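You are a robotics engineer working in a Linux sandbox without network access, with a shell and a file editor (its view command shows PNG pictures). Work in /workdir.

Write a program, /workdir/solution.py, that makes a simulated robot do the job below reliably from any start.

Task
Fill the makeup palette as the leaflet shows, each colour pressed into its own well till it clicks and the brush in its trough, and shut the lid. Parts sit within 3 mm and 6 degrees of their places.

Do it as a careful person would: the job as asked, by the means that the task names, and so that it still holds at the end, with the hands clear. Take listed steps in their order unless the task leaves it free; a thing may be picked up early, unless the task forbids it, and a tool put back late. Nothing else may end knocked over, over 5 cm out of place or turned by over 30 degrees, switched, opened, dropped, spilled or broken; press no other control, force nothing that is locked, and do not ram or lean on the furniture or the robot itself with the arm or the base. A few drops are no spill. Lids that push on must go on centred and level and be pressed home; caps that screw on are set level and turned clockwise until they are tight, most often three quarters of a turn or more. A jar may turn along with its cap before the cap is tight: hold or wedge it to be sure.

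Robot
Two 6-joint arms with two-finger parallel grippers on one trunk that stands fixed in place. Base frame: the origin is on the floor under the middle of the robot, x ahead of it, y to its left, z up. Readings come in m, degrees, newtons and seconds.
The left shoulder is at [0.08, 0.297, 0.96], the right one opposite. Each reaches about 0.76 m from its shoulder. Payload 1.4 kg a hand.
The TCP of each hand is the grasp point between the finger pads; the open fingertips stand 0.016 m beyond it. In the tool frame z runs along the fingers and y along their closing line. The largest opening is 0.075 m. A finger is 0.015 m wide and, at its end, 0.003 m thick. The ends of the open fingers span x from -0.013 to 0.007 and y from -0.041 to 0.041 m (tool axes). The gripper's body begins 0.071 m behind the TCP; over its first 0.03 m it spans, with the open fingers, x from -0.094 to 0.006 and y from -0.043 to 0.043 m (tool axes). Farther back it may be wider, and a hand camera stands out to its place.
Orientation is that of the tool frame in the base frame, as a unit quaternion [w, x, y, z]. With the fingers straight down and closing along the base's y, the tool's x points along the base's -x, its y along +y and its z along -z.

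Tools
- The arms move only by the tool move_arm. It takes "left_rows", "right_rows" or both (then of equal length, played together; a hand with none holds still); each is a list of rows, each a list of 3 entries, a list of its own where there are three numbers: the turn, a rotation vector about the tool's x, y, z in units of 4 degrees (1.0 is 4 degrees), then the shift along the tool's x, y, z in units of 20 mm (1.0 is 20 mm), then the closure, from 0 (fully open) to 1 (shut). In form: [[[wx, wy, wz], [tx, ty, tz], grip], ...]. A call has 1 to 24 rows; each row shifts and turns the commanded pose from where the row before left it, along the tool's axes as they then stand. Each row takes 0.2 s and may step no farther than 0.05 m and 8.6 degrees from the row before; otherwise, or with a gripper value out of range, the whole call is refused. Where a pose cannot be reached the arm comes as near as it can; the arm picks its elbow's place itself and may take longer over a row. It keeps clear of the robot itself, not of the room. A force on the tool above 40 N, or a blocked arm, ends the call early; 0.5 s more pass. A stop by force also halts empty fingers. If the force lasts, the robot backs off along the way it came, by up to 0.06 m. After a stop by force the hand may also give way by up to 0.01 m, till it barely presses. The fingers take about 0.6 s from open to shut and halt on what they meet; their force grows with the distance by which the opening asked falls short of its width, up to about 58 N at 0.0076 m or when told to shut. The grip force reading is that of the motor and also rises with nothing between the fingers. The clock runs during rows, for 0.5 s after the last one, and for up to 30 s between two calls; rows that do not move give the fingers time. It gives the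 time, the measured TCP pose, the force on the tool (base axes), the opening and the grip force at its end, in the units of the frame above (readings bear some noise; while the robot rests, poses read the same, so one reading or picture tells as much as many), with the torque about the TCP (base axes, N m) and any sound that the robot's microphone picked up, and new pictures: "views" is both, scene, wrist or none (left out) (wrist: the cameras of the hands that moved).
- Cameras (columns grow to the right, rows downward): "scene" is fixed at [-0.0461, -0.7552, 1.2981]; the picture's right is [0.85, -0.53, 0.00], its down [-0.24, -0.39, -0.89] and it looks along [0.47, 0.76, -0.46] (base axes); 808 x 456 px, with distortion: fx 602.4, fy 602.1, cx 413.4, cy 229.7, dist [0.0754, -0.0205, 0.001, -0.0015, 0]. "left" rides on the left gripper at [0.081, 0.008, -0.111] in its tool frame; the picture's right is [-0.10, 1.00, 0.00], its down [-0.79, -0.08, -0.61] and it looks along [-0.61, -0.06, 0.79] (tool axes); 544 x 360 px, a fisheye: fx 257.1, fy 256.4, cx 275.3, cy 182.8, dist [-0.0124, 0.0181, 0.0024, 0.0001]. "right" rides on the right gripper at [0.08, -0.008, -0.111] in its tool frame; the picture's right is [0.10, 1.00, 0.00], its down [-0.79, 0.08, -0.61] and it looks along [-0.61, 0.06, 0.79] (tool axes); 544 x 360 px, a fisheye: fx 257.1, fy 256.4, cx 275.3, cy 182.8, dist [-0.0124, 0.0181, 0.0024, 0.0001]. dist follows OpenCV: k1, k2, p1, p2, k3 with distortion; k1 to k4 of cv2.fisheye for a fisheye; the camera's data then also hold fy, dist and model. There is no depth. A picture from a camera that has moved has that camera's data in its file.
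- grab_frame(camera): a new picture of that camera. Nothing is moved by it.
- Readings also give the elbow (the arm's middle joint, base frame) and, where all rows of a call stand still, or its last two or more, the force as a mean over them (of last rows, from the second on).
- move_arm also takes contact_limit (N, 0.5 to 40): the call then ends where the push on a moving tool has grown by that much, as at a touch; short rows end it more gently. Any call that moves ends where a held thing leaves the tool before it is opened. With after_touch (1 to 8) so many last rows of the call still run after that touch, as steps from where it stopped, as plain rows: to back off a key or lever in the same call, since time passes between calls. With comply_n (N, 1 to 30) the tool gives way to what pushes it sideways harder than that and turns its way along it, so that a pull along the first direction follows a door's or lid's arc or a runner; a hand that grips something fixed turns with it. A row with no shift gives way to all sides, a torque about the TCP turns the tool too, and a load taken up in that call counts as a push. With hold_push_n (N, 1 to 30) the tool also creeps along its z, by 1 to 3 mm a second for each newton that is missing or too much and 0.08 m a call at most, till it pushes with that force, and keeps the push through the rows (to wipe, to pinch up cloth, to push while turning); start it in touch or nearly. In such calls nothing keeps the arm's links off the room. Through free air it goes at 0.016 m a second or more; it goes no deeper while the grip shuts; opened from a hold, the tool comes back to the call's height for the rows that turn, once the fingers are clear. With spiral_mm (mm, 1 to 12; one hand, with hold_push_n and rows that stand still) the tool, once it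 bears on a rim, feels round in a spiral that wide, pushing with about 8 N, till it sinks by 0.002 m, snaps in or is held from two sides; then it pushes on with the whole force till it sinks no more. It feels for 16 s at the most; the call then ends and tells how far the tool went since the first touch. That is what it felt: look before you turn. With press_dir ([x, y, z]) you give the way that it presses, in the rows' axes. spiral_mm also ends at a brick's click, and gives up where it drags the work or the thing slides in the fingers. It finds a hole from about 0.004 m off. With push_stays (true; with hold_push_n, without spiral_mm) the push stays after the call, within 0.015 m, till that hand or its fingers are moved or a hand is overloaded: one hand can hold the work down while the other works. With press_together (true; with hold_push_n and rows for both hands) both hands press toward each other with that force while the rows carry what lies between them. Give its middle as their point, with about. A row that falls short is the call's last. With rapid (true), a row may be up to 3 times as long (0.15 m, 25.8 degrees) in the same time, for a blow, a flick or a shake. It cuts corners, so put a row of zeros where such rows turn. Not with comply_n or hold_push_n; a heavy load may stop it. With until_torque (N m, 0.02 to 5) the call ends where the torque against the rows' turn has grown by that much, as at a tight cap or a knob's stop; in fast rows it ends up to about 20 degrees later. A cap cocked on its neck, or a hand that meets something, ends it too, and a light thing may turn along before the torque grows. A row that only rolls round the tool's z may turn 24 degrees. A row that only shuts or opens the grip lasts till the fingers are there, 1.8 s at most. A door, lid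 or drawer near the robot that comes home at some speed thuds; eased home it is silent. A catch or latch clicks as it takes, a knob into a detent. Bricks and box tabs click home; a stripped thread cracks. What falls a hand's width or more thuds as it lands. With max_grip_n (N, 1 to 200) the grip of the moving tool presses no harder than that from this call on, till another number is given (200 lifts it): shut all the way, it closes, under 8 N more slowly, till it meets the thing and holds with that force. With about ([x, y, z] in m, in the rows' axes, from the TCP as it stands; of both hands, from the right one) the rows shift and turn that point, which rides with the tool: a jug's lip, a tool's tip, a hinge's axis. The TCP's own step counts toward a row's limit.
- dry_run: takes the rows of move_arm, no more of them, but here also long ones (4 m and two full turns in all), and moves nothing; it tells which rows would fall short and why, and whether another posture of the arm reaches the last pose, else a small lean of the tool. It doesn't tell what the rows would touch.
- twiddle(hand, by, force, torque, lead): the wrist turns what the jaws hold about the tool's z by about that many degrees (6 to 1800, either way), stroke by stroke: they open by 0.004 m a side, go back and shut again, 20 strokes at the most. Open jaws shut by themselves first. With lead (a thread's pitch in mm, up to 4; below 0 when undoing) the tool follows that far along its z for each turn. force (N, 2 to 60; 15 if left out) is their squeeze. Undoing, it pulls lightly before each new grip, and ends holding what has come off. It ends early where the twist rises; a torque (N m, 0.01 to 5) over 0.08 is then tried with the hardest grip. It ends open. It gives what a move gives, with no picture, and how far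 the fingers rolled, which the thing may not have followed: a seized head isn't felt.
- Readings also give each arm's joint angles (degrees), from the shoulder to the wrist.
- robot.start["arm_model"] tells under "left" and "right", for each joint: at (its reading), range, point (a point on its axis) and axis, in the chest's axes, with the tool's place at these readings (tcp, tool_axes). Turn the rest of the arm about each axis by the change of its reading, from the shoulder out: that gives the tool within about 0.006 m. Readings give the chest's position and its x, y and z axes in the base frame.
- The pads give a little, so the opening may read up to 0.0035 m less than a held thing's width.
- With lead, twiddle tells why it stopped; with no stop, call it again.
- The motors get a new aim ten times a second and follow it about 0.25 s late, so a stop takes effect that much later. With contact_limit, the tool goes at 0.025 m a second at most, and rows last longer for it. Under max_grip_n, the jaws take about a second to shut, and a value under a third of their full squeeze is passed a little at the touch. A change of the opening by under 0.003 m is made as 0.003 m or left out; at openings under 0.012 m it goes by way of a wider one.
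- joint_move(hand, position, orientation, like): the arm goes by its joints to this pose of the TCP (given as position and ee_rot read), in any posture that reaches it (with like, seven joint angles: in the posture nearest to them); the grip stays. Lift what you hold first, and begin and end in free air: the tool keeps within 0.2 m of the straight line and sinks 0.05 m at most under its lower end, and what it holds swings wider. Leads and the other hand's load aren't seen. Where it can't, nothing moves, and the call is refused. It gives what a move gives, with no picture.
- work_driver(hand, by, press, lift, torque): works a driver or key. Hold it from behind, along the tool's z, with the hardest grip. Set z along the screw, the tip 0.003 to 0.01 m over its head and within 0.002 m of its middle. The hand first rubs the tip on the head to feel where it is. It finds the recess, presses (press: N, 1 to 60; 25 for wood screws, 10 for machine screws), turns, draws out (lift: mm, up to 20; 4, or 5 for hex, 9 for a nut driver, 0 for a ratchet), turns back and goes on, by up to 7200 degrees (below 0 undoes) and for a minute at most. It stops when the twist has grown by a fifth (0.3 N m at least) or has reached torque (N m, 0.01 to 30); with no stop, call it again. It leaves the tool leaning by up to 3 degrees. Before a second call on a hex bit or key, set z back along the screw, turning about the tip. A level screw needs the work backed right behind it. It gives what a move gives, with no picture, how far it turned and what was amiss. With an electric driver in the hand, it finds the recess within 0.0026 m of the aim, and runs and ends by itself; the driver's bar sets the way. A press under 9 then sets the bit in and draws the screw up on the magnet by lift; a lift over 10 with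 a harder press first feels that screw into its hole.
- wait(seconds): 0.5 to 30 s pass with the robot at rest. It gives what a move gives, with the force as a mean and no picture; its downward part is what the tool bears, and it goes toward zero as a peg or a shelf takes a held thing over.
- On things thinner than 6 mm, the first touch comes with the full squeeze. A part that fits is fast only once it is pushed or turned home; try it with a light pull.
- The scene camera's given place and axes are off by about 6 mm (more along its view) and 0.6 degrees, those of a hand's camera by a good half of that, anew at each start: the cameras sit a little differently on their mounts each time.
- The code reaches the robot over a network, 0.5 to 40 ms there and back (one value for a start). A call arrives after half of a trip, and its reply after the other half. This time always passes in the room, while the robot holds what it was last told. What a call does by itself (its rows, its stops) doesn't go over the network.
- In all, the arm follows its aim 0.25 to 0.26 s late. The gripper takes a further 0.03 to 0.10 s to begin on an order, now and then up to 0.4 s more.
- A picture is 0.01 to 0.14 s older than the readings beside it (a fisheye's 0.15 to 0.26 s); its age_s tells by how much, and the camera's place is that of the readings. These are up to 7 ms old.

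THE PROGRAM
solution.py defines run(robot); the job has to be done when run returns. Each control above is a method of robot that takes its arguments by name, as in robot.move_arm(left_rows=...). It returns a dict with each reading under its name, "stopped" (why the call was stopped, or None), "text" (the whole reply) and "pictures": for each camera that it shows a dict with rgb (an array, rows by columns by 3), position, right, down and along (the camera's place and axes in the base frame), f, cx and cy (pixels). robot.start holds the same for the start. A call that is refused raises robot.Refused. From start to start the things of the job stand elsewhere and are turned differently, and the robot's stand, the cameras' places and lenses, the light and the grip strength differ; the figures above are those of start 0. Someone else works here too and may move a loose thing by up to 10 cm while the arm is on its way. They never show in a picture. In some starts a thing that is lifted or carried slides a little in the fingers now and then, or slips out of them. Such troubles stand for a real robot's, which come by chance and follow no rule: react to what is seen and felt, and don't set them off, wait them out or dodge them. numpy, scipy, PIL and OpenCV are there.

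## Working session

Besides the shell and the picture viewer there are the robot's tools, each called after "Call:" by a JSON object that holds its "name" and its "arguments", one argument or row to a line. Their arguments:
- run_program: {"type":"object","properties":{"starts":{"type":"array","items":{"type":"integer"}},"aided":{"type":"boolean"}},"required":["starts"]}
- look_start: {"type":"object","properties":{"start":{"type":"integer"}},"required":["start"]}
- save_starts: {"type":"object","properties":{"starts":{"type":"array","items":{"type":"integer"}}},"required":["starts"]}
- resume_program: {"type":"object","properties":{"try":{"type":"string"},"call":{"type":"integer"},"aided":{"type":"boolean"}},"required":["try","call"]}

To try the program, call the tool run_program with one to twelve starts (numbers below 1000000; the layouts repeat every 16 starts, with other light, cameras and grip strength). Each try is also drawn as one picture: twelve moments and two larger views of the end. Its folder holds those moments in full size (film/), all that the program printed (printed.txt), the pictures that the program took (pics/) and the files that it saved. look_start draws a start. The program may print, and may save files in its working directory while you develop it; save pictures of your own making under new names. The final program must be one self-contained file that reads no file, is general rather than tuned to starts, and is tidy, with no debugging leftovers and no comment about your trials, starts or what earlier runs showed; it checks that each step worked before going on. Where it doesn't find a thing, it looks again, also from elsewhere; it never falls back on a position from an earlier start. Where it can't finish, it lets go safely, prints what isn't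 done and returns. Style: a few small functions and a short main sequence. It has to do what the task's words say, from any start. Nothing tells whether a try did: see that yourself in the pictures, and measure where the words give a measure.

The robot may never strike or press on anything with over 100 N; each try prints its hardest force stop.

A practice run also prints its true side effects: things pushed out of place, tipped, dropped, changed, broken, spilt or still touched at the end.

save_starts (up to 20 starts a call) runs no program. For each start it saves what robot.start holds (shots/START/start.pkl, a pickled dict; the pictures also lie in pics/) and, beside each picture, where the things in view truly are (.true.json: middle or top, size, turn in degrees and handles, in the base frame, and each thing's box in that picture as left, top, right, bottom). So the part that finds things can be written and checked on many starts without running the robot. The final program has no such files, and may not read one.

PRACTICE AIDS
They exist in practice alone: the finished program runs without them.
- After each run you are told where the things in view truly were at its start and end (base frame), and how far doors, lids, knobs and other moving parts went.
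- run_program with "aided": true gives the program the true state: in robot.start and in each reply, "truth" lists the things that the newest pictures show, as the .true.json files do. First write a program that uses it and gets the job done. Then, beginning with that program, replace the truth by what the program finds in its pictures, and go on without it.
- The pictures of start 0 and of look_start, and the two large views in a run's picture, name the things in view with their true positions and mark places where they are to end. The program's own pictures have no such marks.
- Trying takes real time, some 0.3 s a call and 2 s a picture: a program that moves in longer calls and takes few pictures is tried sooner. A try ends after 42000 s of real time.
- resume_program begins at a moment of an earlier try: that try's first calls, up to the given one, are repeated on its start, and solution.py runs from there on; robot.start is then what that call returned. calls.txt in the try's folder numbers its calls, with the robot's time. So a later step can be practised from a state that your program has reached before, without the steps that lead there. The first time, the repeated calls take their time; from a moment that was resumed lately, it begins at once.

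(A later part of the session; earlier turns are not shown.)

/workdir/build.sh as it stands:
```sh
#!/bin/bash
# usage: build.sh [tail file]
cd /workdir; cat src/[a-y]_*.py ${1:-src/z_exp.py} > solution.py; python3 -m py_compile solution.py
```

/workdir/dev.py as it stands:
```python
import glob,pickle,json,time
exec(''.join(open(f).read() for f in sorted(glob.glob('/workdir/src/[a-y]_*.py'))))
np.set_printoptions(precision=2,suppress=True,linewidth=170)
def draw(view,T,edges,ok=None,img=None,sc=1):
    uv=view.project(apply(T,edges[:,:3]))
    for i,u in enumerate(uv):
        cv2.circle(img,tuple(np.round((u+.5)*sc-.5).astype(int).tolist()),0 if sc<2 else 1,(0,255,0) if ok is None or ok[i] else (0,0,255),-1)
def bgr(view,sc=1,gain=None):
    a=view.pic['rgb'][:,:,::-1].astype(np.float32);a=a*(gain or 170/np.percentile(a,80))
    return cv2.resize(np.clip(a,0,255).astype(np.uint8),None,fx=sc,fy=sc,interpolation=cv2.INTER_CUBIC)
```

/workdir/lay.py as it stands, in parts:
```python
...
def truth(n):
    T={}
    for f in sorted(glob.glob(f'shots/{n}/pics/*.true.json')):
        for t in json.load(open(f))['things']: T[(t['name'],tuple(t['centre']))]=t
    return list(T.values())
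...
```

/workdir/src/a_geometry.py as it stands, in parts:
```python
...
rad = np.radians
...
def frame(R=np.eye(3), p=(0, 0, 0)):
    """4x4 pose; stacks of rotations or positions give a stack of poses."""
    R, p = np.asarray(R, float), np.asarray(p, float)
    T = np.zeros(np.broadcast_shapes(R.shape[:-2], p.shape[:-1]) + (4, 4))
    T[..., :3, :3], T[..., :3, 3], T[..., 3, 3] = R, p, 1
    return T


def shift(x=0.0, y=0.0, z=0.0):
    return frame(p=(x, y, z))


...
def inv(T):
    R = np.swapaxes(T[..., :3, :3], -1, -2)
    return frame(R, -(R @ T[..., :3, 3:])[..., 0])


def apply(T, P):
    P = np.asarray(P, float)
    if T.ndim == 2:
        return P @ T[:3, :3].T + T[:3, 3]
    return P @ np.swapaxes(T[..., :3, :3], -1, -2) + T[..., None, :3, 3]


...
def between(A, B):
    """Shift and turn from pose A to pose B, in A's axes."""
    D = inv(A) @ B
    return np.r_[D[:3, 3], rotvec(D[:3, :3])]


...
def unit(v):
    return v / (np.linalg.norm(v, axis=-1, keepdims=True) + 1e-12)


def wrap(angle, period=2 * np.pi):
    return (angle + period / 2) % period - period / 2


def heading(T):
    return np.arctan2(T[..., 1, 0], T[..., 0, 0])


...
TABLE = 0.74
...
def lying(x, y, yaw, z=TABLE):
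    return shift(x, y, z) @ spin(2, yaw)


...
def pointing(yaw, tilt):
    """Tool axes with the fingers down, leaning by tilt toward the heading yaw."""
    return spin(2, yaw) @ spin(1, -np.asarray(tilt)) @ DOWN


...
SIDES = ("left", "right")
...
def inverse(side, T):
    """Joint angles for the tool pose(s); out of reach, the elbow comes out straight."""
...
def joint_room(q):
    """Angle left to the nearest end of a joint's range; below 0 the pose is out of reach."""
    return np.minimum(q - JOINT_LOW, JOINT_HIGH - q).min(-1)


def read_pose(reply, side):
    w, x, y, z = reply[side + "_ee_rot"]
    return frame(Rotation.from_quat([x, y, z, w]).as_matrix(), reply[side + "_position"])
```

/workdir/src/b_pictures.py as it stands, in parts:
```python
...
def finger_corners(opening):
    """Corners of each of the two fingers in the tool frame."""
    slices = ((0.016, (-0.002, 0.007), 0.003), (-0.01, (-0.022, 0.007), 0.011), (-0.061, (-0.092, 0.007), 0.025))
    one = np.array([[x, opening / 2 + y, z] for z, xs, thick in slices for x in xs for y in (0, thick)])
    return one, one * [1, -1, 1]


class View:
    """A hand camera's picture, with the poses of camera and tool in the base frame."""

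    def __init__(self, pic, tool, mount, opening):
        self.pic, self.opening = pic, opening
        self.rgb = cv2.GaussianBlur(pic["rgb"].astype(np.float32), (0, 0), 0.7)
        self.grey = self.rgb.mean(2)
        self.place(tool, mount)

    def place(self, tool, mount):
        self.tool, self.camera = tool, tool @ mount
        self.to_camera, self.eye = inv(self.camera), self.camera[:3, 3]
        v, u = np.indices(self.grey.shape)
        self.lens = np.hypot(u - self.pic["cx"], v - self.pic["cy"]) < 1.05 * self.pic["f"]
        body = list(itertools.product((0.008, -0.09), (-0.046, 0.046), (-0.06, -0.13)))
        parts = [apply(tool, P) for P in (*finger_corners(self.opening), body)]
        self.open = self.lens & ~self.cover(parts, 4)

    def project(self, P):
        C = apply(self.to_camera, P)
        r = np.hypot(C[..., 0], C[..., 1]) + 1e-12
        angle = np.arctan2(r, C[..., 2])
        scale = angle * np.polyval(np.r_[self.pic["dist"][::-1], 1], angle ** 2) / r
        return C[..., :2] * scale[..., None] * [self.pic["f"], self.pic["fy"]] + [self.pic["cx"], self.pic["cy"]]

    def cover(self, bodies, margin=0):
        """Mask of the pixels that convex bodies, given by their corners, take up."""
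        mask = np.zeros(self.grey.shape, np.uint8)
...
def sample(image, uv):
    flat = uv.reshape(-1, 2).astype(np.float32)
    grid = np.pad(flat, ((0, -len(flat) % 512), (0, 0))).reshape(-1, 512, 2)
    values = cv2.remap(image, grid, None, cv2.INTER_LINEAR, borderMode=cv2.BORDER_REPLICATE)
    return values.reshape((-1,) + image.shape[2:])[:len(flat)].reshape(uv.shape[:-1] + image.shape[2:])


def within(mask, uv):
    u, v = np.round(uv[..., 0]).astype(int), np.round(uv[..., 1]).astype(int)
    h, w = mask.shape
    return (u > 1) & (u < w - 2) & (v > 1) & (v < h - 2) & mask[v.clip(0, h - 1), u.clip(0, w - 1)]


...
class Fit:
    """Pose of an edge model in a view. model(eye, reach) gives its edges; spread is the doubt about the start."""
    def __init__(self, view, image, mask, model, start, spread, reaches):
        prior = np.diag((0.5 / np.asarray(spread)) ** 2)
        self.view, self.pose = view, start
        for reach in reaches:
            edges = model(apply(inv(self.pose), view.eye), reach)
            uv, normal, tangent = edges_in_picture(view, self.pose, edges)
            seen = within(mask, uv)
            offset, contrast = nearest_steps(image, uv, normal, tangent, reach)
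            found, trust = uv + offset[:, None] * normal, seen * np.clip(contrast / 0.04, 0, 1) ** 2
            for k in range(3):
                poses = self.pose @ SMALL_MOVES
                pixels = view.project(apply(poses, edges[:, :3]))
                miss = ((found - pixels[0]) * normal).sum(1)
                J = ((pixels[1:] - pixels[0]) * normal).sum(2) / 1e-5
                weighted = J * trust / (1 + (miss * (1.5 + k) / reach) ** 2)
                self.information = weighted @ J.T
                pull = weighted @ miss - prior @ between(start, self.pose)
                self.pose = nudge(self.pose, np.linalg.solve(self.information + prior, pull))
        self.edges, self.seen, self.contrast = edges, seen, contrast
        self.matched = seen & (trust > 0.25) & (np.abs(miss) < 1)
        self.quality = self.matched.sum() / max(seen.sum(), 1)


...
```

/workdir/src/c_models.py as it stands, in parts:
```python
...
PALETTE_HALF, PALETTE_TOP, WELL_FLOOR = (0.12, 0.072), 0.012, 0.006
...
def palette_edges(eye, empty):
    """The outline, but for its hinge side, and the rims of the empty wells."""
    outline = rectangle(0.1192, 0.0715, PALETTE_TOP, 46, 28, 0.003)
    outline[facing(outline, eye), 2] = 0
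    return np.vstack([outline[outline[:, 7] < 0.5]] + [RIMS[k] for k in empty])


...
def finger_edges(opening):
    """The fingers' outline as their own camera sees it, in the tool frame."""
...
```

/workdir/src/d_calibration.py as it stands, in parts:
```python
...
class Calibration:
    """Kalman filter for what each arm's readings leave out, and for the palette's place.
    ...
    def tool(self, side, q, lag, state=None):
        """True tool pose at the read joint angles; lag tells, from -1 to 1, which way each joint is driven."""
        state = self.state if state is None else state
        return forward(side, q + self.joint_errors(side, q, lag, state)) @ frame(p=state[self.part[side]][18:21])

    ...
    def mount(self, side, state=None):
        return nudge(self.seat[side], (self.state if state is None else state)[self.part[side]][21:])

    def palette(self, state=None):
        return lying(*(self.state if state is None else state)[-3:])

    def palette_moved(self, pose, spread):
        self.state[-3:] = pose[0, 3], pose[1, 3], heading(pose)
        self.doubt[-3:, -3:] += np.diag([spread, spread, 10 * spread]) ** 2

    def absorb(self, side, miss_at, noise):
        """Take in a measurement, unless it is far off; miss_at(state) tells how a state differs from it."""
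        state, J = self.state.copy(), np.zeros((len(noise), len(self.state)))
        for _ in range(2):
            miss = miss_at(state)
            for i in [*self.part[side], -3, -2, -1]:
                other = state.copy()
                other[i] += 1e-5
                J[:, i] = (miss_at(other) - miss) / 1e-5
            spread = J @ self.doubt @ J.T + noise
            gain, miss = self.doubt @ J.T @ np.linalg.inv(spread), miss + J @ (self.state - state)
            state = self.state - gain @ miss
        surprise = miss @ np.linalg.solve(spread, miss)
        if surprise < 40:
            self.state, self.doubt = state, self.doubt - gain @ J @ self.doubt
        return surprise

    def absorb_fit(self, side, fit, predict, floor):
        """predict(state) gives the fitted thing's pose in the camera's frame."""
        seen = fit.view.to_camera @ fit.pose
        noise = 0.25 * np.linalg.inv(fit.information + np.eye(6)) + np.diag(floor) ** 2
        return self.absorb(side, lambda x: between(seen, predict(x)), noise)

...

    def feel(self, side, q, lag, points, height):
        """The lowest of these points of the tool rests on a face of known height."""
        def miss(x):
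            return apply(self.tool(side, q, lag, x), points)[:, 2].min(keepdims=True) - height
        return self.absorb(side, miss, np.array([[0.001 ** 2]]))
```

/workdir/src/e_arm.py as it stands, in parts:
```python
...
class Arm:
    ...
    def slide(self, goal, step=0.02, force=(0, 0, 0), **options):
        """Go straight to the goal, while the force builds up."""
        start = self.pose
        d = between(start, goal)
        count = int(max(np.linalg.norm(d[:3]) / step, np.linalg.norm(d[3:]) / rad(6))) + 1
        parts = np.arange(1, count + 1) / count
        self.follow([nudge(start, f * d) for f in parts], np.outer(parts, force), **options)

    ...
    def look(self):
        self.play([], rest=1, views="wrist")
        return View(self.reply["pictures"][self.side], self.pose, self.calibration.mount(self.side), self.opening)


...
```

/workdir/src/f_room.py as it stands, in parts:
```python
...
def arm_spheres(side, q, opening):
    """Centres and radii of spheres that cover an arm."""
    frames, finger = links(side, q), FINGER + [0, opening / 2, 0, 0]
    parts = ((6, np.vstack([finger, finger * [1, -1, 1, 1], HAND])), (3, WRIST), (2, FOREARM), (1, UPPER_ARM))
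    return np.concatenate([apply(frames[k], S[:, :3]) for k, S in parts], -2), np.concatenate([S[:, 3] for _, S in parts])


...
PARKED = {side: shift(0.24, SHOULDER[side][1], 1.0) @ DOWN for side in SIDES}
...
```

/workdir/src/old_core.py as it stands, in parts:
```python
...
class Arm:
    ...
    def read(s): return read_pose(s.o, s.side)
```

View /workdir/v/a.png

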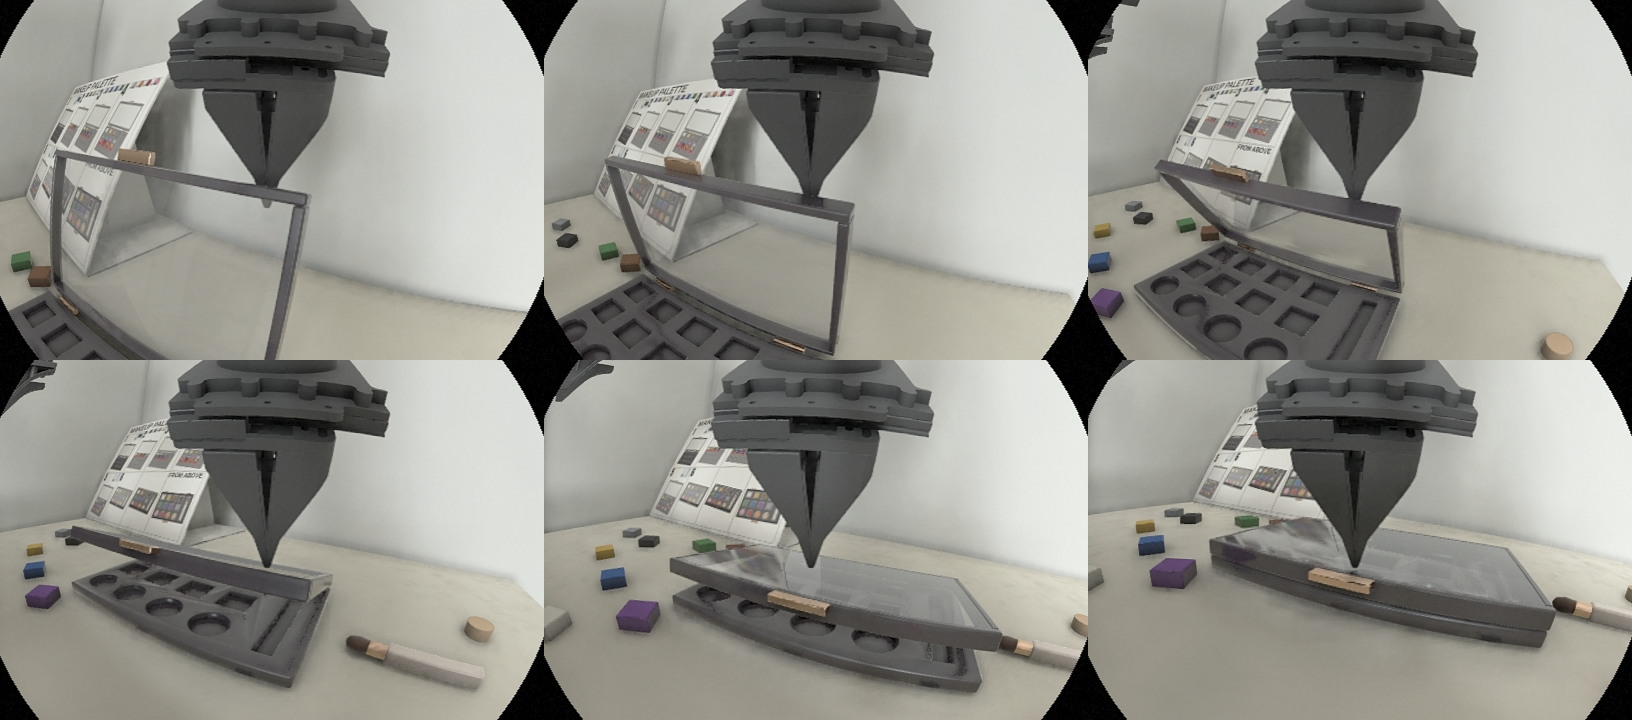

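```bash
cd /workdir
cat > src/z_exp3.py <<'EOF'
SURVEY = [(0.26, 0.27, 1.0, 0, -8), (0.44, 0.27, 0.98, 0, 12), (0.44, 0.25, 0.98, -50, 15), (0.42, 0.08, 0.98, -25, 12), (0.26, 0.06, 0.99, -20, -5)]
def go(robot):
    cal = Calibration(robot.start); arms = {s: Arm(robot, s, cal) for s in SIDES}
    for s in SIDES: arms[s].slide(PARKED[s], .04)
    for s, m in zip(SIDES, (1, -1)):
        for x, y, z, yaw, tilt in SURVEY:
            arms[s].slide(shift(x, m * y, z) @ pointing(rad(m * yaw), rad(tilt)), .04); arms[s].look()
        arms[s].slide(PARKED[s], .04)
EOF
cat src/z_help.py src/z_exp3.py > /tmp/tail.py; ./build.sh /tmp/tail.py; python3 - <<'EOF'
from dev import *
for x,y,z,yaw,tilt in [(0.26, 0.27, 1.0, 0, -8), (0.44, 0.27, 0.98, 0, 12), (0.44, 0.25, 0.98, -50, 15), (0.42, 0.08, 0.98, -25, 12), (0.26, 0.06, 0.99, -20, -5)]:
    q=inverse('left',shift(x,y,z)@pointing(rad(yaw),rad(tilt)));c,r=arm_spheres('left',q,.075);print(np.degrees(q),np.degrees(joint_room(q)).round(),(c[:,1]+r)[c[:,2]<1.1].max().round(3))
EOF
```

```text
[-6.42  1.41 10.55 -4.01 -0.89  6.36] 0.0 0.348
[ -4.42  22.95 -13.98 -20.93   0.92   4.32] 17.0 0.346
[ -7.44  21.56 -12.15 -20.58 -10.08 -41.57] 17.0 0.354
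[-31.3   33.78 -30.24 -15.46   1.31   6.17] 11.0 0.316
[-45.57  21.89 -12.82  -4.55  -2.16  25.49] 1.0 0.314
```

```bash
cd /workdir && sed -i 's/(0.26, 0.27, 1.0, 0, -8)/(0.25, 0.27, 0.98, 0, -6)/; s/(0.26, 0.06, 0.99, -20, -5)/(0.26, 0.06, 0.98, -20, -3)/' src/z_exp3.py && cat src/z_help.py src/z_exp3.py > /tmp/tail.py; ./build.sh /tmp/tail.py
```

```text
(no output)
```

Call:
{"name": "run_program", "arguments": {
  "starts": [37,39,41,42,44,45,46,47],
  "aided": true
}}

```text
start 37: the program ran to its end; ended at 31 s after 24 calls; force stops 0; side effects: none; picture: runs/019_start37/film.png
truly, at the start (base frame, m): makeup palette middle [0.638, -0.053, 0.746], turned 71.0 degrees; palette brush middle [0.676, -0.26, 0.746], turned -151.0 degrees; eye shadow pan middle [0.518, 0.138, 0.746], turned -134.0 degrees; eye shadow pan middle [0.49, 0.279, 0.746], turned -163.0 degrees; eye shadow pan middle [0.622, 0.38, 0.746], turned 137.0 degrees; eye shadow pan middle [0.448, 0.123, 0.746], turned -91.0 degrees; eye shadow pan middle [0.567, 0.258, 0.746], turned -109.0 degrees; eye shadow pan middle [0.521, 0.443, 0.746], turned -137.0 degrees; eye shadow pan middle [0.437, 0.366, 0.746], turned -155.0 degrees; eye shadow pan middle [0.573, 0.313, 0.746], turned -87.0 degrees; blush pan middle [0.464, 0.035, 0.746], turned -19.0 degrees; blush pan middle [0.411, -0.157, 0.746], turned 63.0 degrees; blush pan middle [0.539, -0.354, 0.746], turned -25.0 degrees; blush pan middle [0.483, -0.268, 0.746], turned 171.0 degrees; palette lid middle [0.525, -0.015, 0.814], turned to 118.0 degrees (shut 0.0, open 118.0); palette leaflet middle [0.767, 0.348, 0.873], turned -91.0 degrees
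truly, at the end (base frame, m): makeup palette middle [0.638, -0.053, 0.746], turned 71.0 degrees; palette brush middle [0.676, -0.26, 0.746], turned -151.0 degrees; eye shadow pan middle [0.518, 0.138, 0.746], turned -134.0 degrees; eye shadow pan middle [0.49, 0.279, 0.746], turned -163.0 degrees; eye shadow pan middle [0.622, 0.38, 0.746], turned 137.0 degrees; eye shadow pan middle [0.448, 0.123, 0.746], turned -91.0 degrees; eye shadow pan middle [0.567, 0.258, 0.746], turned -109.0 degrees; eye shadow pan middle [0.521, 0.443, 0.746], turned -137.0 degrees; eye shadow pan middle [0.437, 0.366, 0.746], turned -155.0 degrees; eye shadow pan middle [0.573, 0.313, 0.746], turned -87.0 degrees; blush pan middle [0.464, 0.035, 0.746], turned -19.0 degrees; blush pan middle [0.411, -0.157, 0.746], turned 63.0 degrees; blush pan middle [0.539, -0.354, 0.746], turned -25.0 degrees; blush pan middle [0.483, -0.268, 0.746], turned 171.0 degrees; door lever middle [0.239, 0.622, 1.021], turned to -0.0 degrees (shut 0.0, open 40.0); door middle [-0.05, 0.622, 0.999], turned to 0.0 degrees (shut 0.0, open 100.0)
truly, parts that move: palette lid turns from 0 (shut) to 118 (open) degrees: 118 at the start, 118 to 118 on the way, 118 at the end; door lever turns from 0 (shut) to 40 (open) degrees: -0 at the start, -0 to -0 on the way, -0 at the end; door turns from 0 (shut) to 100 (open) degrees: 0 at the start, 0 to 0 on the way, 0 at the end

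start 39: the program ran to its end; ended at 31 s after 24 calls; force stops 0; side effects: none; picture: runs/019_start39/film.png
truly, at the start (base frame, m): makeup palette middle [0.578, -0.129, 0.746], turned -93.0 degrees; palette brush middle [0.493, -0.335, 0.746], turned -162.0 degrees; eye shadow pan middle [0.451, 0.215, 0.746], turned -31.0 degrees; eye shadow pan middle [0.464, -0.119, 0.746], turned 171.0 degrees; eye shadow pan middle [0.572, 0.15, 0.746], turned 142.0 degrees; eye shadow pan middle [0.534, 0.236, 0.746], turned -37.0 degrees; eye shadow pan middle [0.429, -0.173, 0.746], turned -83.0 degrees; eye shadow pan middle [0.409, -0.273, 0.746], turned -73.0 degrees; eye shadow pan middle [0.514, 0.09, 0.746], turned 68.0 degrees; eye shadow pan middle [0.45, -0.03, 0.746], turned -51.0 degrees; blush pan middle [0.417, -0.429, 0.746], turned -132.0 degrees; blush pan middle [0.717, -0.373, 0.746], turned 126.0 degrees; blush pan middle [0.462, -0.264, 0.746], turned -169.0 degrees; blush pan middle [0.615, -0.323, 0.746], turned -11.0 degrees; door lever middle [0.239, 0.472, 1.021], turned to -0.0 degrees (shut 0.0, open 40.0)
truly, at the end (base frame, m): makeup palette middle [0.578, -0.129, 0.746], turned -93.0 degrees; palette brush middle [0.493, -0.335, 0.746], turned -162.0 degrees; eye shadow pan middle [0.451, 0.215, 0.746], turned -31.0 degrees; eye shadow pan middle [0.464, -0.119, 0.746], turned 171.0 degrees; eye shadow pan middle [0.572, 0.15, 0.746], turned 142.0 degrees; eye shadow pan middle [0.534, 0.236, 0.746], turned -37.0 degrees; eye shadow pan middle [0.429, -0.173, 0.746], turned -83.0 degrees; eye shadow pan middle [0.409, -0.273, 0.746], turned -73.0 degrees; eye shadow pan middle [0.514, 0.09, 0.746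], turned 68.0 degrees; eye shadow pan middle [0.45, -0.03, 0.746], turned -51.0 degrees; blush pan middle [0.417, -0.429, 0.746], turned -132.0 degrees; blush pan middle [0.717, -0.373, 0.746], turned 126.0 degrees; blush pan middle [0.462, -0.264, 0.746], turned -169.0 degrees; blush pan middle [0.615, -0.323, 0.746], turned -11.0 degrees; door lever middle [0.239, 0.472, 1.021], turned to -0.0 degrees (shut 0.0, open 40.0); door middle [-0.05, 0.472, 0.999], turned to 0.0 degrees (shut 0.0, open 100.0)
truly, parts that move: door lever turns from 0 (shut) to 40 (open) degrees: -0 at the start, -0 to -0 on the way, -0 at the end; door turns from 0 (shut) to 100 (open) degrees: 0 at the start, 0 to 0 on the way, 0 at the end; palette lid turns from 0 (shut) to 118 (open) degrees: 118 at the start, 118 to 118 on the way, 118 at the end

start 41: the program ran to its end; ended at 30 s after 24 calls; force stops 0; side effects: none; picture: runs/019_start41/film.png
truly, at the start (base frame, m): makeup palette middle [0.456, -0.204, 0.746], turned 167.0 degrees; palette brush middle [0.476, -0.362, 0.746], turned -171.0 degrees; eye shadow pan middle [0.315, 0.051, 0.746], turned 14.0 degrees; eye shadow pan middle [0.277, 0.124, 0.746], turned 86.0 degrees; eye shadow pan middle [0.376, 0.149, 0.746], turned 74.0 degrees; eye shadow pan middle [0.236, -0.086, 0.746], turned 127.0 degrees; eye shadow pan middle [0.277, 0.246, 0.746], turned -63.0 degrees; eye shadow pan middle [0.281, 0.19, 0.746], turned 117.0 degrees; eye shadow pan middle [0.34, -0.008, 0.746], turned 85.0 degrees; eye shadow pan middle [0.483, -0.047, 0.746], turned -2.0 degrees; blush pan middle [0.267, -0.156, 0.746], turned 50.0 degrees; blush pan middle [0.364, -0.353, 0.746], turned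 -13.0 degrees; blush pan middle [0.301, -0.402, 0.746], turned 72.0 degrees; blush pan middle [0.273, -0.345, 0.746], turned -167.0 degrees; palette lid middle [0.429, -0.32, 0.814], turned to 118.0 degrees (shut 0.0, open 118.0); palette leaflet middle [0.584, 0.205, 0.873], turned -90.0 degrees
truly, at the end (base frame, m): makeup palette middle [0.456, -0.204, 0.746], turned 167.0 degrees; palette brush middle [0.476, -0.362, 0.746], turned -171.0 degrees; eye shadow pan middle [0.315, 0.051, 0.746], turned 14.0 degrees; eye shadow pan middle [0.277, 0.124, 0.746], turned 86.0 degrees; eye shadow pan middle [0.376, 0.149, 0.746], turned 74.0 degrees; eye shadow pan middle [0.236, -0.086, 0.746], turned 127.0 degrees; eye shadow pan middle [0.277, 0.246, 0.746], turned -63.0 degrees; eye shadow pan middle [0.281, 0.19, 0.746], turned 117.0 degrees; eye shadow pan middle [0.34, -0.008, 0.746], turned 85.0 degrees; eye shadow pan middle [0.483, -0.047, 0.746], turned -2.0 degrees; blush pan middle [0.267, -0.156, 0.746], turned 50.0 degrees; blush pan middle [0.364, -0.353, 0.746], turned -13.0 degrees; blush pan middle [0.301, -0.402, 0.746], turned 72.0 degrees; blush pan middle [0.273, -0.345, 0.746], turned -167.0 degrees; palette lid middle [0.429, -0.32, 0.814], turned to 118.0 degrees (shut 0.0, open 118.0); palette leaflet middle [0.584, 0.205, 0.873], turned -90.0 degrees
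truly, parts that move: palette lid turns from 0 (shut) to 118 (open) degrees: 118 at the start, 118 to 118 on the way, 118 at the end; door lever turns from 0 (shut) to 40 (open) degrees: -0 at the start, -0 to -0 on the way, -0 at the end

start 42: the program ran to its end; ended at 31 s after 24 calls; force stops 0; side effects: none; picture: runs/019_start42/film.png
truly, at the start (base frame, m): makeup palette middle [0.393, -0.142, 0.746], turned 176.0 degrees; palette brush middle [0.405, -0.362, 0.746], turned -61.0 degrees; eye shadow pan middle [0.316, 0.024, 0.746], turned 147.0 degrees; eye shadow pan middle [0.276, 0.236, 0.746], turned 145.0 degrees; eye shadow pan middle [0.358, 0.134, 0.746], turned -73.0 degrees; eye shadow pan middle [0.293, 0.113, 0.746], turned 120.0 degrees; eye shadow pan middle [0.443, -0.021, 0.746], turned -51.0 degrees; eye shadow pan middle [0.45, 0.178, 0.746], turned -91.0 degrees; eye shadow pan middle [0.206, 0.041, 0.746], turned -62.0 degrees; eye shadow pan middle [0.296, 0.308, 0.746], turned -10.0 degrees; blush pan middle [0.252, -0.424, 0.746], turned 50.0 degrees; blush pan middle [0.42, -0.27, 0.746], turned 67.0 degrees; blush pan middle [0.221, -0.166, 0.746], turned -6.0 degrees; blush pan middle [0.25, -0.291, 0.746], turned 132.0 degrees; palette lid middle [0.385, -0.261, 0.814], turned to 118.0 degrees (shut 0.0, open 118.0); palette leaflet middle [0.584, 0.255, 0.873], turned -90.0 degrees
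truly, at the end (base frame, m): makeup palette middle [0.393, -0.142, 0.746], turned 176.0 degrees; palette brush middle [0.405, -0.362, 0.746], turned -61.0 degrees; eye shadow pan middle [0.316, 0.024, 0.746], turned 147.0 degrees; eye shadow pan middle [0.276, 0.236, 0.746], turned 145.0 degrees; eye shadow pan middle [0.358, 0.134, 0.746], turned -73.0 degrees; eye shadow pan middle [0.293, 0.113, 0.746], turned 120.0 degrees; eye shadow pan middle [0.443, -0.021, 0.746], turned -51.0 degrees; eye shadow pan middle [0.45, 0.178, 0.746], turned -91.0 degrees; eye shadow pan middle [0.206, 0.041, 0.746], turned -62.0 degrees; eye shadow pan middle [0.296, 0.308, 0.746], turned -10.0 degrees; blush pan middle [0.252, -0.424, 0.746], turned 50.0 degrees; blush pan middle [0.42, -0.27, 0.746], turned 67.0 degrees; blush pan middle [0.221, -0.166, 0.746], turned -6.0 degrees; blush pan middle [0.25, -0.291, 0.746], turned 132.0 degrees; palette lid middle [0.385, -0.261, 0.814], turned to 118.0 degrees (shut 0.0, open 118.0); palette leaflet middle [0.584, 0.255, 0.873], turned -90.0 degrees
truly, parts that move: palette lid turns from 0 (shut) to 118 (open) degrees: 118 at the start, 118 to 118 on the way, 118 at the end; door lever turns from 0 (shut) to 40 (open) degrees: -0 at the start, -0 to -0 on the way, -0 at the end

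start 44: the program ran to its end; ended at 31 s after 24 calls; force stops 0; side effects: none; picture: runs/019_start44/film.png
truly, at the start (base frame, m): makeup palette middle [0.474, -0.029, 0.746], turned -92.0 degrees; palette brush middle [0.614, -0.213, 0.746], turned -161.0 degrees; eye shadow pan middle [0.591, 0.081, 0.746], turned -28.0 degrees; eye shadow pan middle [0.557, 0.181, 0.746], turned -52.0 degrees; eye shadow pan middle [0.416, 0.226, 0.746], turned -21.0 degrees; eye shadow pan middle [0.345, 0.064, 0.746], turned -43.0 degrees; eye shadow pan middle [0.379, 0.168, 0.746], turned -148.0 degrees; eye shadow pan middle [0.478, 0.201, 0.746], turned 90.0 degrees; eye shadow pan middle [0.588, 0.274, 0.746], turned 163.0 degrees; eye shadow pan middle [0.44, 0.347, 0.746], turned -42.0 degrees; blush pan middle [0.663, -0.078, 0.746], turned 13.0 degrees; blush pan middle [0.593, -0.34, 0.746], turned 71.0 degrees; blush pan middle [0.485, -0.228, 0.746], turned -91.0 degrees; blush pan middle [0.365, -0.239, 0.746], turned 46.0 degrees; palette lid middle [0.593, -0.034, 0.814], turned to 118.0 degrees (shut 0.0, open 118.0); door lever middle [0.189, 0.572, 1.021], turned to -0.0 degrees (shut 0.0, open 40.0)
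truly, at the end (base frame, m): makeup palette middle [0.474, -0.029, 0.746], turned -92.0 degrees; palette brush middle [0.614, -0.213, 0.746], turned -161.0 degrees; eye shadow pan middle [0.591, 0.081, 0.746], turned -28.0 degrees; eye shadow pan middle [0.557, 0.181, 0.746], turned -52.0 degrees; eye shadow pan middle [0.416, 0.226, 0.746], turned -21.0 degrees; eye shadow pan middle [0.345, 0.064, 0.746], turned -43.0 degrees; eye shadow pan middle [0.379, 0.168, 0.746], turned -148.0 degrees; eye shadow pan middle [0.478, 0.201, 0.746], turned 90.0 degrees; eye shadow pan middle [0.588, 0.274, 0.746], turned 163.0 degrees; eye shadow pan middle [0.44, 0.347, 0.746], turned -42.0 degrees; blush pan middle [0.663, -0.078, 0.746], turned 13.0 degrees; blush pan middle [0.593, -0.34, 0.746], turned 71.0 degrees; blush pan middle [0.485, -0.228, 0.746], turned -91.0 degrees; blush pan middle [0.365, -0.239, 0.746], turned 46.0 degrees; door lever middle [0.189, 0.572, 1.021], turned to -0.0 degrees (shut 0.0, open 40.0); door middle [-0.1, 0.572, 0.999], turned to 0.0 degrees (shut 0.0, open 100.0)
truly, parts that move: palette lid turns from 0 (shut) to 118 (open) degrees: 118 at the start, 118 to 118 on the way, 118 at the end; door lever turns from 0 (shut) to 40 (open) degrees: -0 at the start, -0 to -0 on the way, -0 at the end; door turns from 0 (shut) to 100 (open) degrees: 0 at the start, 0 to 0 on the way, 0 at the end

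start 45: the program ran to its end; ended at 31 s after 24 calls; force stops 0; side effects: none; picture: runs/019_start45/film.png
truly, at the start (base frame, m): makeup palette middle [0.589, -0.081, 0.746], turned -161.0 degrees; palette brush middle [0.529, -0.248, 0.746], turned -171.0 degrees; eye shadow pan middle [0.45, 0.28, 0.746], turned 117.0 degrees; eye shadow pan middle [0.491, 0.112, 0.746], turned -80.0 degrees; eye shadow pan middle [0.578, 0.309, 0.746], turned -150.0 degrees; eye shadow pan middle [0.524, 0.24, 0.746], turned -1.0 degrees; eye shadow pan middle [0.483, 0.378, 0.746], turned -38.0 degrees; eye shadow pan middle [0.379, 0.151, 0.746], turned 85.0 degrees; eye shadow pan middle [0.58, 0.158, 0.746], turned -12.0 degrees; eye shadow pan middle [0.366, 0.29, 0.746], turned -163.0 degrees; blush pan middle [0.479, -0.325, 0.746], turned 4.0 degrees; blush pan middle [0.579, 0.105, 0.746], turned -51.0 degrees; blush pan middle [0.389, -0.301, 0.746], turned -113.0 degrees; blush pan middle [0.332, 0.0, 0.746], turned 118.0 degrees; palette lid middle [0.628, -0.194, 0.814], turned to 118.0 degrees (shut 0.0, open 118.0); door lever middle [0.189, 0.572, 1.021], turned to -0.0 degrees (shut 0.0, open 40.0)
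truly, at the end (base frame, m): makeup palette middle [0.589, -0.081, 0.746], turned -161.0 degrees; palette brush middle [0.529, -0.248, 0.746], turned -171.0 degrees; eye shadow pan middle [0.45, 0.28, 0.746], turned 117.0 degrees; eye shadow pan middle [0.491, 0.112, 0.746], turned -80.0 degrees; eye shadow pan middle [0.578, 0.309, 0.746], turned -150.0 degrees; eye shadow pan middle [0.524, 0.24, 0.746], turned -1.0 degrees; eye shadow pan middle [0.483, 0.378, 0.746], turned -38.0 degrees; eye shadow pan middle [0.379, 0.151, 0.746], turned 85.0 degrees; eye shadow pan middle [0.58, 0.158, 0.746], turned -12.0 degrees; eye shadow pan middle [0.366, 0.29, 0.746], turned -163.0 degrees; blush pan middle [0.479, -0.325, 0.746], turned 4.0 degrees; blush pan middle [0.579, 0.105, 0.746], turned -51.0 degrees; blush pan middle [0.389, -0.301, 0.746], turned -113.0 degrees; blush pan middle [0.332, 0.0, 0.746], turned 118.0 degrees; door lever middle [0.189, 0.572, 1.021], turned to -0.0 degrees (shut 0.0, open 40.0); door middle [-0.1, 0.572, 0.999], turned to 0.0 degrees (shut 0.0, open 100.0)
truly, parts that move: palette lid turns from 0 (shut) to 118 (open) degrees: 118 at the start, 118 to 118 on the way, 118 at the end; door lever turns from 0 (shut) to 40 (open) degrees: -0 at the start, -0 to -0 on the way, -0 at the end; door turns from 0 (shut) to 100 (open) degrees: 0 at the start, 0 to 0 on the way, 0 at the end

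start 46: the program ran to its end; ended at 32 s after 24 calls; force stops 0; side effects: none; picture: runs/019_start46/film.png
truly, at the start (base frame, m): makeup palette middle [0.595, -0.169, 0.746], turned -148.0 degrees; palette brush middle [0.366, -0.345, 0.746], turned 91.0 degrees; eye shadow pan middle [0.525, 0.069, 0.746], turned -136.0 degrees; eye shadow pan middle [0.434, 0.335, 0.746], turned 59.0 degrees; eye shadow pan middle [0.56, 0.204, 0.746], turned -110.0 degrees; eye shadow pan middle [0.47, -0.002, 0.746], turned 13.0 degrees; eye shadow pan middle [0.384, -0.069, 0.746], turned 43.0 degrees; eye shadow pan middle [0.399, 0.138, 0.746], turned 70.0 degrees; eye shadow pan middle [0.373, -0.005, 0.746], turned 50.0 degrees; eye shadow pan middle [0.367, 0.063, 0.746], turned -77.0 degrees; blush pan middle [0.544, -0.35, 0.746], turned 133.0 degrees; blush pan middle [0.349, -0.17, 0.746], turned 32.0 degrees; blush pan middle [0.411, -0.225, 0.746], turned 15.0 degrees; blush pan middle [0.443, -0.344, 0.746], turned 155.0 degrees; palette lid middle [0.658, -0.27, 0.814], turned to 118.0 degrees (shut 0.0, open 118.0); palette leaflet middle [0.723, 0.209, 0.873], turned -92.0 degrees
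truly, at the end (base frame, m): makeup palette middle [0.595, -0.169, 0.746], turned -148.0 degrees; palette brush middle [0.366, -0.345, 0.746], turned 91.0 degrees; eye shadow pan middle [0.525, 0.069, 0.746], turned -136.0 degrees; eye shadow pan middle [0.434, 0.335, 0.746], turned 59.0 degrees; eye shadow pan middle [0.56, 0.204, 0.746], turned -110.0 degrees; eye shadow pan middle [0.47, -0.002, 0.746], turned 13.0 degrees; eye shadow pan middle [0.384, -0.069, 0.746], turned 43.0 degrees; eye shadow pan middle [0.399, 0.138, 0.746], turned 70.0 degrees; eye shadow pan middle [0.373, -0.005, 0.746], turned 50.0 degrees; eye shadow pan middle [0.367, 0.063, 0.746], turned -77.0 degrees; blush pan middle [0.544, -0.35, 0.746], turned 133.0 degrees; blush pan middle [0.349, -0.17, 0.746], turned 32.0 degrees; blush pan middle [0.411, -0.225, 0.746], turned 15.0 degrees; blush pan middle [0.443, -0.344, 0.746], turned 155.0 degrees; door lever middle [0.189, 0.522, 1.021], turned to -0.0 degrees (shut 0.0, open 40.0); door middle [-0.1, 0.522, 0.999], turned to 0.0 degrees (shut 0.0, open 100.0)
truly, parts that move: palette lid turns from 0 (shut) to 118 (open) degrees: 118 at the start, 118 to 118 on the way, 118 at the end; door lever turns from 0 (shut) to 40 (open) degrees: -0 at the start, -0 to -0 on the way, -0 at the end; door turns from 0 (shut) to 100 (open) degrees: 0 at the start, 0 to 0 on the way, 0 at the end

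start 47: the program ran to its end; ended at 31 s after 24 calls; force stops 0; side effects: none; picture: runs/019_start47/film.png
truly, at the start (base frame, m): makeup palette middle [0.578, 0.026, 0.746], turned 179.0 degrees; palette brush middle [0.489, -0.173, 0.746], turned -60.0 degrees; eye shadow pan middle [0.37, 0.063, 0.746], turned 0.0 degrees; eye shadow pan middle [0.309, 0.098, 0.746], turned 25.0 degrees; eye shadow pan middle [0.448, 0.392, 0.746], turned -95.0 degrees; eye shadow pan middle [0.366, 0.19, 0.746], turned 119.0 degrees; eye shadow pan middle [0.483, 0.287, 0.746], turned 145.0 degrees; eye shadow pan middle [0.419, 0.032, 0.746], turned -5.0 degrees; eye shadow pan middle [0.393, 0.254, 0.746], turned -5.0 degrees; eye shadow pan middle [0.486, 0.157, 0.746], turned -45.0 degrees; blush pan middle [0.676, -0.099, 0.746], turned -140.0 degrees; blush pan middle [0.317, -0.121, 0.746], turned -145.0 degrees; blush pan middle [0.32, -0.331, 0.746], turned 87.0 degrees; blush pan middle [0.312, 0.036, 0.746], turned 170.0 degrees; palette leaflet middle [0.652, 0.34, 0.873], turned -84.0 degrees; palette lid middle [0.576, -0.093, 0.814], turned to 118.0 degrees (shut 0.0, open 118.0)
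truly, at the end (base frame, m): makeup palette middle [0.578, 0.026, 0.746], turned 179.0 degrees; palette brush middle [0.489, -0.173, 0.746], turned -60.0 degrees; eye shadow pan middle [0.37, 0.063, 0.746], turned 0.0 degrees; eye shadow pan middle [0.309, 0.098, 0.746], turned 25.0 degrees; eye shadow pan middle [0.448, 0.392, 0.746], turned -95.0 degrees; eye shadow pan middle [0.366, 0.19, 0.746], turned 119.0 degrees; eye shadow pan middle [0.483, 0.287, 0.746], turned 145.0 degrees; eye shadow pan middle [0.419, 0.032, 0.746], turned -5.0 degrees; eye shadow pan middle [0.393, 0.254, 0.746], turned -5.0 degrees; eye shadow pan middle [0.486, 0.157, 0.746], turned -45.0 degrees; blush pan middle [0.676, -0.099, 0.746], turned -140.0 degrees; blush pan middle [0.317, -0.121, 0.746], turned -145.0 degrees; blush pan middle [0.32, -0.331, 0.746], turned 87.0 degrees; blush pan middle [0.312, 0.036, 0.746], turned 170.0 degrees; door lever middle [0.139, 0.622, 1.021], turned to -0.0 degrees (shut 0.0, open 40.0); palette lid middle [0.576, -0.093, 0.814], turned to 118.0 degrees (shut 0.0, open 118.0)
truly, parts that move: palette lid turns from 0 (shut) to 118 (open) degrees: 118 at the start, 118 to 118 on the way, 118 at the end; door lever turns from 0 (shut) to 40 (open) degrees: -0 at the start, -0 to -0 on the way, -0 at the end
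```

```bash
cd /workdir
python3 - <<'EOF'
s=open('src/b_pictures.py').read()
a=s.index('class View:');b=s.index('    def project(')
s=s[:a]+'''class View:
    """A hand camera's picture, with the poses of camera and tool in the base frame."""

    def __init__(self, pic, side, joints, lag, opening, calibration):
        self.pic, self.side, self.joints, self.lag, self.opening = pic, side, joints, lag, opening
        self.rgb = cv2.GaussianBlur(pic["rgb"].astype(np.float32), (0, 0), 0.7)
        self.grey = self.rgb.mean(2)
        v, u = np.indices(self.grey.shape)
        self.lens = np.hypot(u - pic["cx"], v - pic["cy"]) < 1.03 * pic["f"]
        self.place(calibration)

    def place(self, calibration):
        self.tool = calibration.tool(self.side, self.joints, self.lag)
        self.camera = self.tool @ calibration.mount(self.side)
        self.to_camera, self.eye = inv(self.camera), self.camera[:3, 3]
        body = list(itertools.product((0.008, -0.09), (-0.046, 0.046), (-0.06, -0.13)))
        parts = [apply(self.tool, P) for P in (*finger_corners(self.opening), body)]
        self.open = self.lens & ~self.cover(parts, 4)

'''+s[b:]
open('src/b_pictures.py','w').write(s)
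s=open('src/e_arm.py').read()
s=s.replace('''View(self.reply["pictures"][self.side], self.pose, self.calibration.mount(self.side), self.opening)''','''View(self.reply["pictures"][self.side], self.side, self.joints, self.lag, self.opening, self.calibration)''')
open('src/e_arm.py','w').write(s)
s=open('src/d_calibration.py').read()
a=s.index('    def absorb_fit');b=s.index('    def feel')
s=s[:a]+'''    def absorb_fit(self, fit, predict, floor):
        """predict(state) gives the fitted thing's pose in the camera's frame."""
        noise = 0.25 * np.linalg.inv(fit.information + np.eye(6)) + np.diag(floor) ** 2
        return self.absorb(fit.view.side, lambda x: between(fit.in_camera, predict(x)), noise)

    def see_fingers(self, fit):
        return self.absorb_fit(fit, lambda x: inv(self.mount(fit.view.side, x)), [0.0007] * 3 + [0.01] * 3)

    def see_palette(self, fit):
        def predict(x):
            view = fit.view
            return inv(self.tool(view.side, view.joints, view.lag, x) @ self.mount(view.side, x)) @ self.palette(x)
        return self.absorb_fit(fit, predict, [0.0007] * 3 + [0.007, 0.007, 0.003])

'''+s[b:]
s=s.replace('''        surprise = miss @ np.linalg.solve(spread, miss)
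        if surprise < 40:
            self.state, self.doubt = state, self.doubt - gain @ J @ self.doubt
        return surprise
''','''        self.surprise = miss @ np.linalg.solve(spread, miss)
        if self.surprise < 40:
            self.state, self.doubt = state, self.doubt - gain @ J @ self.doubt
        return self.surprise < 40
''')
open('src/d_calibration.py','w').write(s)
s=open('src/b_pictures.py').read()
s=s.replace("        self.edges, self.seen, self.contrast = edges, seen, contrast\n","        self.edges, self.seen, self.contrast, self.in_camera = edges, seen, contrast, view.to_camera @ self.pose\n")
open('src/b_pictures.py','w').write(s)
EOF
cat > src/h_see.py <<'EOF'
# ---------------------------------------------------------------- finding the palette

class Map:
    """A view redrawn as the level plane at height z: rows run along x, columns along y."""

    def __init__(self, view, z, step, mask, low=(0.12, -0.56), high=(0.86, 0.56)):
        x, y = np.meshgrid(np.arange(low[0], high[0], step), np.arange(low[1], high[1], step), indexing="ij")
        self.points, self.step = np.stack([x, y, np.full_like(x, z)], -1), step
        uv = view.project(self.points)
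        self.valid = within(mask, uv) & (unit(self.points - view.eye)[..., 2] < -0.25)
        self.rgb = sample(view.rgb, uv)

    def local(self, radius, yaw):
        """Coordinates, in a frame turned by yaw, of the cells of a kernel."""
        n = int(radius / self.step) + 1
        x, y = np.mgrid[-n:n + 1, -n:n + 1] * self.step
        return x * np.cos(yaw) + y * np.sin(yaw), y * np.cos(yaw) - x * np.sin(yaw)


def correlate(image, kernel):
    return cv2.filter2D(image.astype(np.float32), -1, kernel.astype(np.float32), borderType=cv2.BORDER_CONSTANT)


def see_fingers(view, calibration):
    fit = Fit(view, view.grey, view.lens, lambda eye, reach: finger_edges(view.opening), view.tool,
              [0.004] * 3 + [0.006] * 3, (12, 8, 5, 3, 2))
    if fit.quality > 0.6:
        calibration.see_fingers(fit)
    view.place(calibration)


def fit_palette(view, start, empty, mask, wide):
    spread, reaches = ([0.02] * 3 + [0.06] * 3, (16, 12, 8, 5, 3, 3, 2)) if wide else ([0.004] * 3 + [0.02] * 3, (8, 5, 3, 2))
    fit = Fit(view, view.grey, mask, lambda eye, reach: palette_edges(eye, empty if reach <= 5 else ()),
              start, spread, reaches)
    fit.good = fit.quality > 0.62 and fit.matched.sum() > 60
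    return fit


def search_palette(view, empty):
    """The best fit of the palette to the darkest patch of its size."""
    top = Map(view, TABLE + PALETTE_TOP, 0.004, view.open)
    grey = top.rgb.mean(2)
    dark = np.clip((0.5 - grey / np.percentile(view.grey[view.open], 75)) * 8, -1, 1) * top.valid
    found = []
    for yaw in rad(np.arange(0, 180, 6)):
        x, y = top.local(0.17, yaw)
        outside = np.maximum(np.abs(x) - PALETTE_HALF[0], np.abs(y) - PALETTE_HALF[1])
        score = correlate(dark, (outside < 0) - 1.5 * ((outside >= 0) & (outside < 0.02)))
        found.append((score.max(), *top.points.reshape(-1, 3)[score.argmax(), :2], yaw))
    _, x, y, yaw = max(found)
    fits = [fit_palette(view, lying(x, y, yaw + flip), empty, view.open, True) for flip in (0, np.pi)]
    return max(fits, key=lambda fit: fit.matched.sum())


def locate_palette(views, calibration, empty):
    """Find the palette anywhere, and let each view of it refine the calibration."""
    fits = sorted((search_palette(view, empty) for view in views), key=lambda fit: -fit.matched.sum() * fit.quality)
    if not fits[0].good:
        return False
    calibration.palette_moved(fits[0].pose, 0.1)
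    for fit in fits:
        if not (fit.good and calibration.see_palette(fit)):
            fit.view.place(calibration)
            fit = fit_palette(fit.view, calibration.palette(), empty, fit.view.open, True)
            if fit.good:
                calibration.see_palette(fit)
        DEBUG.append((fit, calibration.surprise))
    for view in views:
        view.place(calibration)
    return True


DEBUG = []
EOF
cat > sv.py <<'EOF'
from lay import *
import sys
def load(s):
    f=glob.glob(f'runs/019_start{s}/log.pkl') or glob.glob(f'runs/004_start{s}/log.pkl')
    d=pickle.load(open(f[0],'rb'));cal=Calibration(d['start']);V=[];TR={}
    for e in d['log']:
        if e['o'].get('pictures') and e.get('tag','survey') in('survey','leaflet'):
            sd=e['side'];q=inverse(sd,read_pose(e['o'],sd));lag=np.tanh((inverse(sd,e['cmd'])-q)/.002)
            V.append(View(e['o']['pictures'][sd],sd,q,lag,e['o'][sd+'_opening'],cal));see_fingers(V[-1],cal)
            for t in e['o'].get('truth',[]): TR[(t['name'],tuple(t['centre']))]=t
    for t in truth(s%16): TR[(t['name'],tuple(t['centre']))]=t
    return cal,V,list(TR.values())
STARTS=(16,17,18,19,20,22,37,39,41,42,44,45,46,47)
if __name__=='__main__':
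  for s in STARTS:
    t0=time.time();cal,V,TR=load(s);DEBUG.clear();ok=locate_palette(V,cal,range(13));t=[t for t in TR if t['name']=='makeup palette'][0];P=cal.palette()
    print(s,ok,((P[:2,3]-t['centre'][:2])*1000).round(0),'%.1f'%np.degrees(wrap(heading(P)-rad(t['yaw']))),*['%s%.2f/%d/%.0f'%(f.view.side[0],f.quality,f.matched.sum(),su if f.good else -1) for f,su in DEBUG],'%.0fs'%(time.time()-t0))
    pickle.dump((cal,V,TR),open(f'/tmp/sv{s}.pkl','wb'))
EOF
export OMP_NUM_THREADS=1 OPENBLAS_NUM_THREADS=1; python3 sv.py
```

```text
16 True [ 4. -4.] 0.1 l1.00/434/0 r1.00/433/2 l0.99/431/18 r0.99/430/22 l0.99/365/19 r1.00/347/14 r0.93/284/6 l0.94/201/12 l1.00/199/21 1s
17 True [-3. -2.] -0.1 r1.00/429/2 l0.98/423/1 l1.00/402/8 l0.99/374/1 r1.00/350/9 l0.99/340/1 r1.00/218/12 r1.00/355/1 l0.99/199/3 1s
18 True [-1. -8.] -1.3 r1.00/434/1 l1.00/433/4 r0.97/422/14 l0.96/415/13 l0.99/367/21 r0.99/365/14 l0.91/180/4 r0.96/158/7 l0.99/351/7 1s
19 True [ 3. -1.] 0.3 l0.97/422/2 r1.00/409/2 r0.99/371/12 l0.88/380/11 l0.98/338/4 l0.92/306/10 r0.99/267/9 l0.89/230/11 r1.00/205/14 1s
20 True [-8. -9.] -0.9 r1.00/427/1 r1.00/403/12 l0.97/404/1 l0.98/380/11 l1.00/356/9 r1.00/333/6 r1.00/308/13 l1.00/340/7 l1.00/146/7 1s
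22 True [1. 6.] 1.3 l1.00/433/1 r0.98/427/7 r0.97/420/8 l0.95/412/16 r0.99/340/14 l0.97/283/28 l0.91/250/19 r0.94/133/4 l1.00/189/25 1s
37 True [-0. -1.] 0.8 r0.96/403/0 r0.98/369/0 r0.88/356/3 l0.65/276/2 l0.61/227/-1 l0.54/235/-1 r0.59/50/-1 r0.91/30/-1 l0.25/18/-1 l0.55/36/-1 1s
39 True [-2. -8.] -0.3 r0.98/415/0 r0.99/413/5 r0.96/413/2 l0.91/396/1 l0.98/298/12 l0.81/190/11 r0.98/131/13 l0.97/103/7 l0.84/178/10 r1.00/67/10 1s
41 True [ -5. -13.] -2.2 r1.00/432/2 r1.00/385/1 l0.95/376/5 r0.99/356/29 l0.81/353/13 r1.00/235/6 l0.91/247/10 l0.88/169/27 l0.97/91/3 r1.00/224/10 2s
42 True [8. 6.] 1.0 r0.99/429/1 r0.94/316/7 l0.81/348/3 l0.92/197/9 l0.96/235/6 r1.00/293/4 l0.96/197/17 r0.99/218/13 l0.49/211/-1 r0.98/274/8 2s
44 True [13. -5.] -1.2 r1.00/433/0 r0.99/430/4 l0.97/423/2 r0.99/344/3 l0.98/342/30 r0.98/315/11 l0.97/317/4 l0.97/229/7 r0.98/160/13 l0.24/106/-1 2s
45 True [1. 6.] 1.0 r0.97/404/1 l0.97/388/1 l0.89/388/10 r0.96/360/18 r0.96/348/13 l0.87/279/15 l0.98/176/2 r1.00/28/-1 r1.00/66/4 l0.90/93/11 2s
46 True [4. 4.] 0.0 r0.97/387/0 r0.97/380/4 r0.97/378/11 l0.79/343/3 l0.90/266/12 l0.76/220/1 l0.77/144/9 r1.00/122/11 r0.98/125/11 l0.88/46/-1 2s
47 True [10.  8.] 0.9 r0.97/422/3 l0.97/418/6 l0.98/404/16 l0.88/352/7 r0.76/329/15 r0.95/236/8 r0.45/151/-1 l0.92/191/11 r0.91/43/-1 l1.00/36/-1 2s
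```

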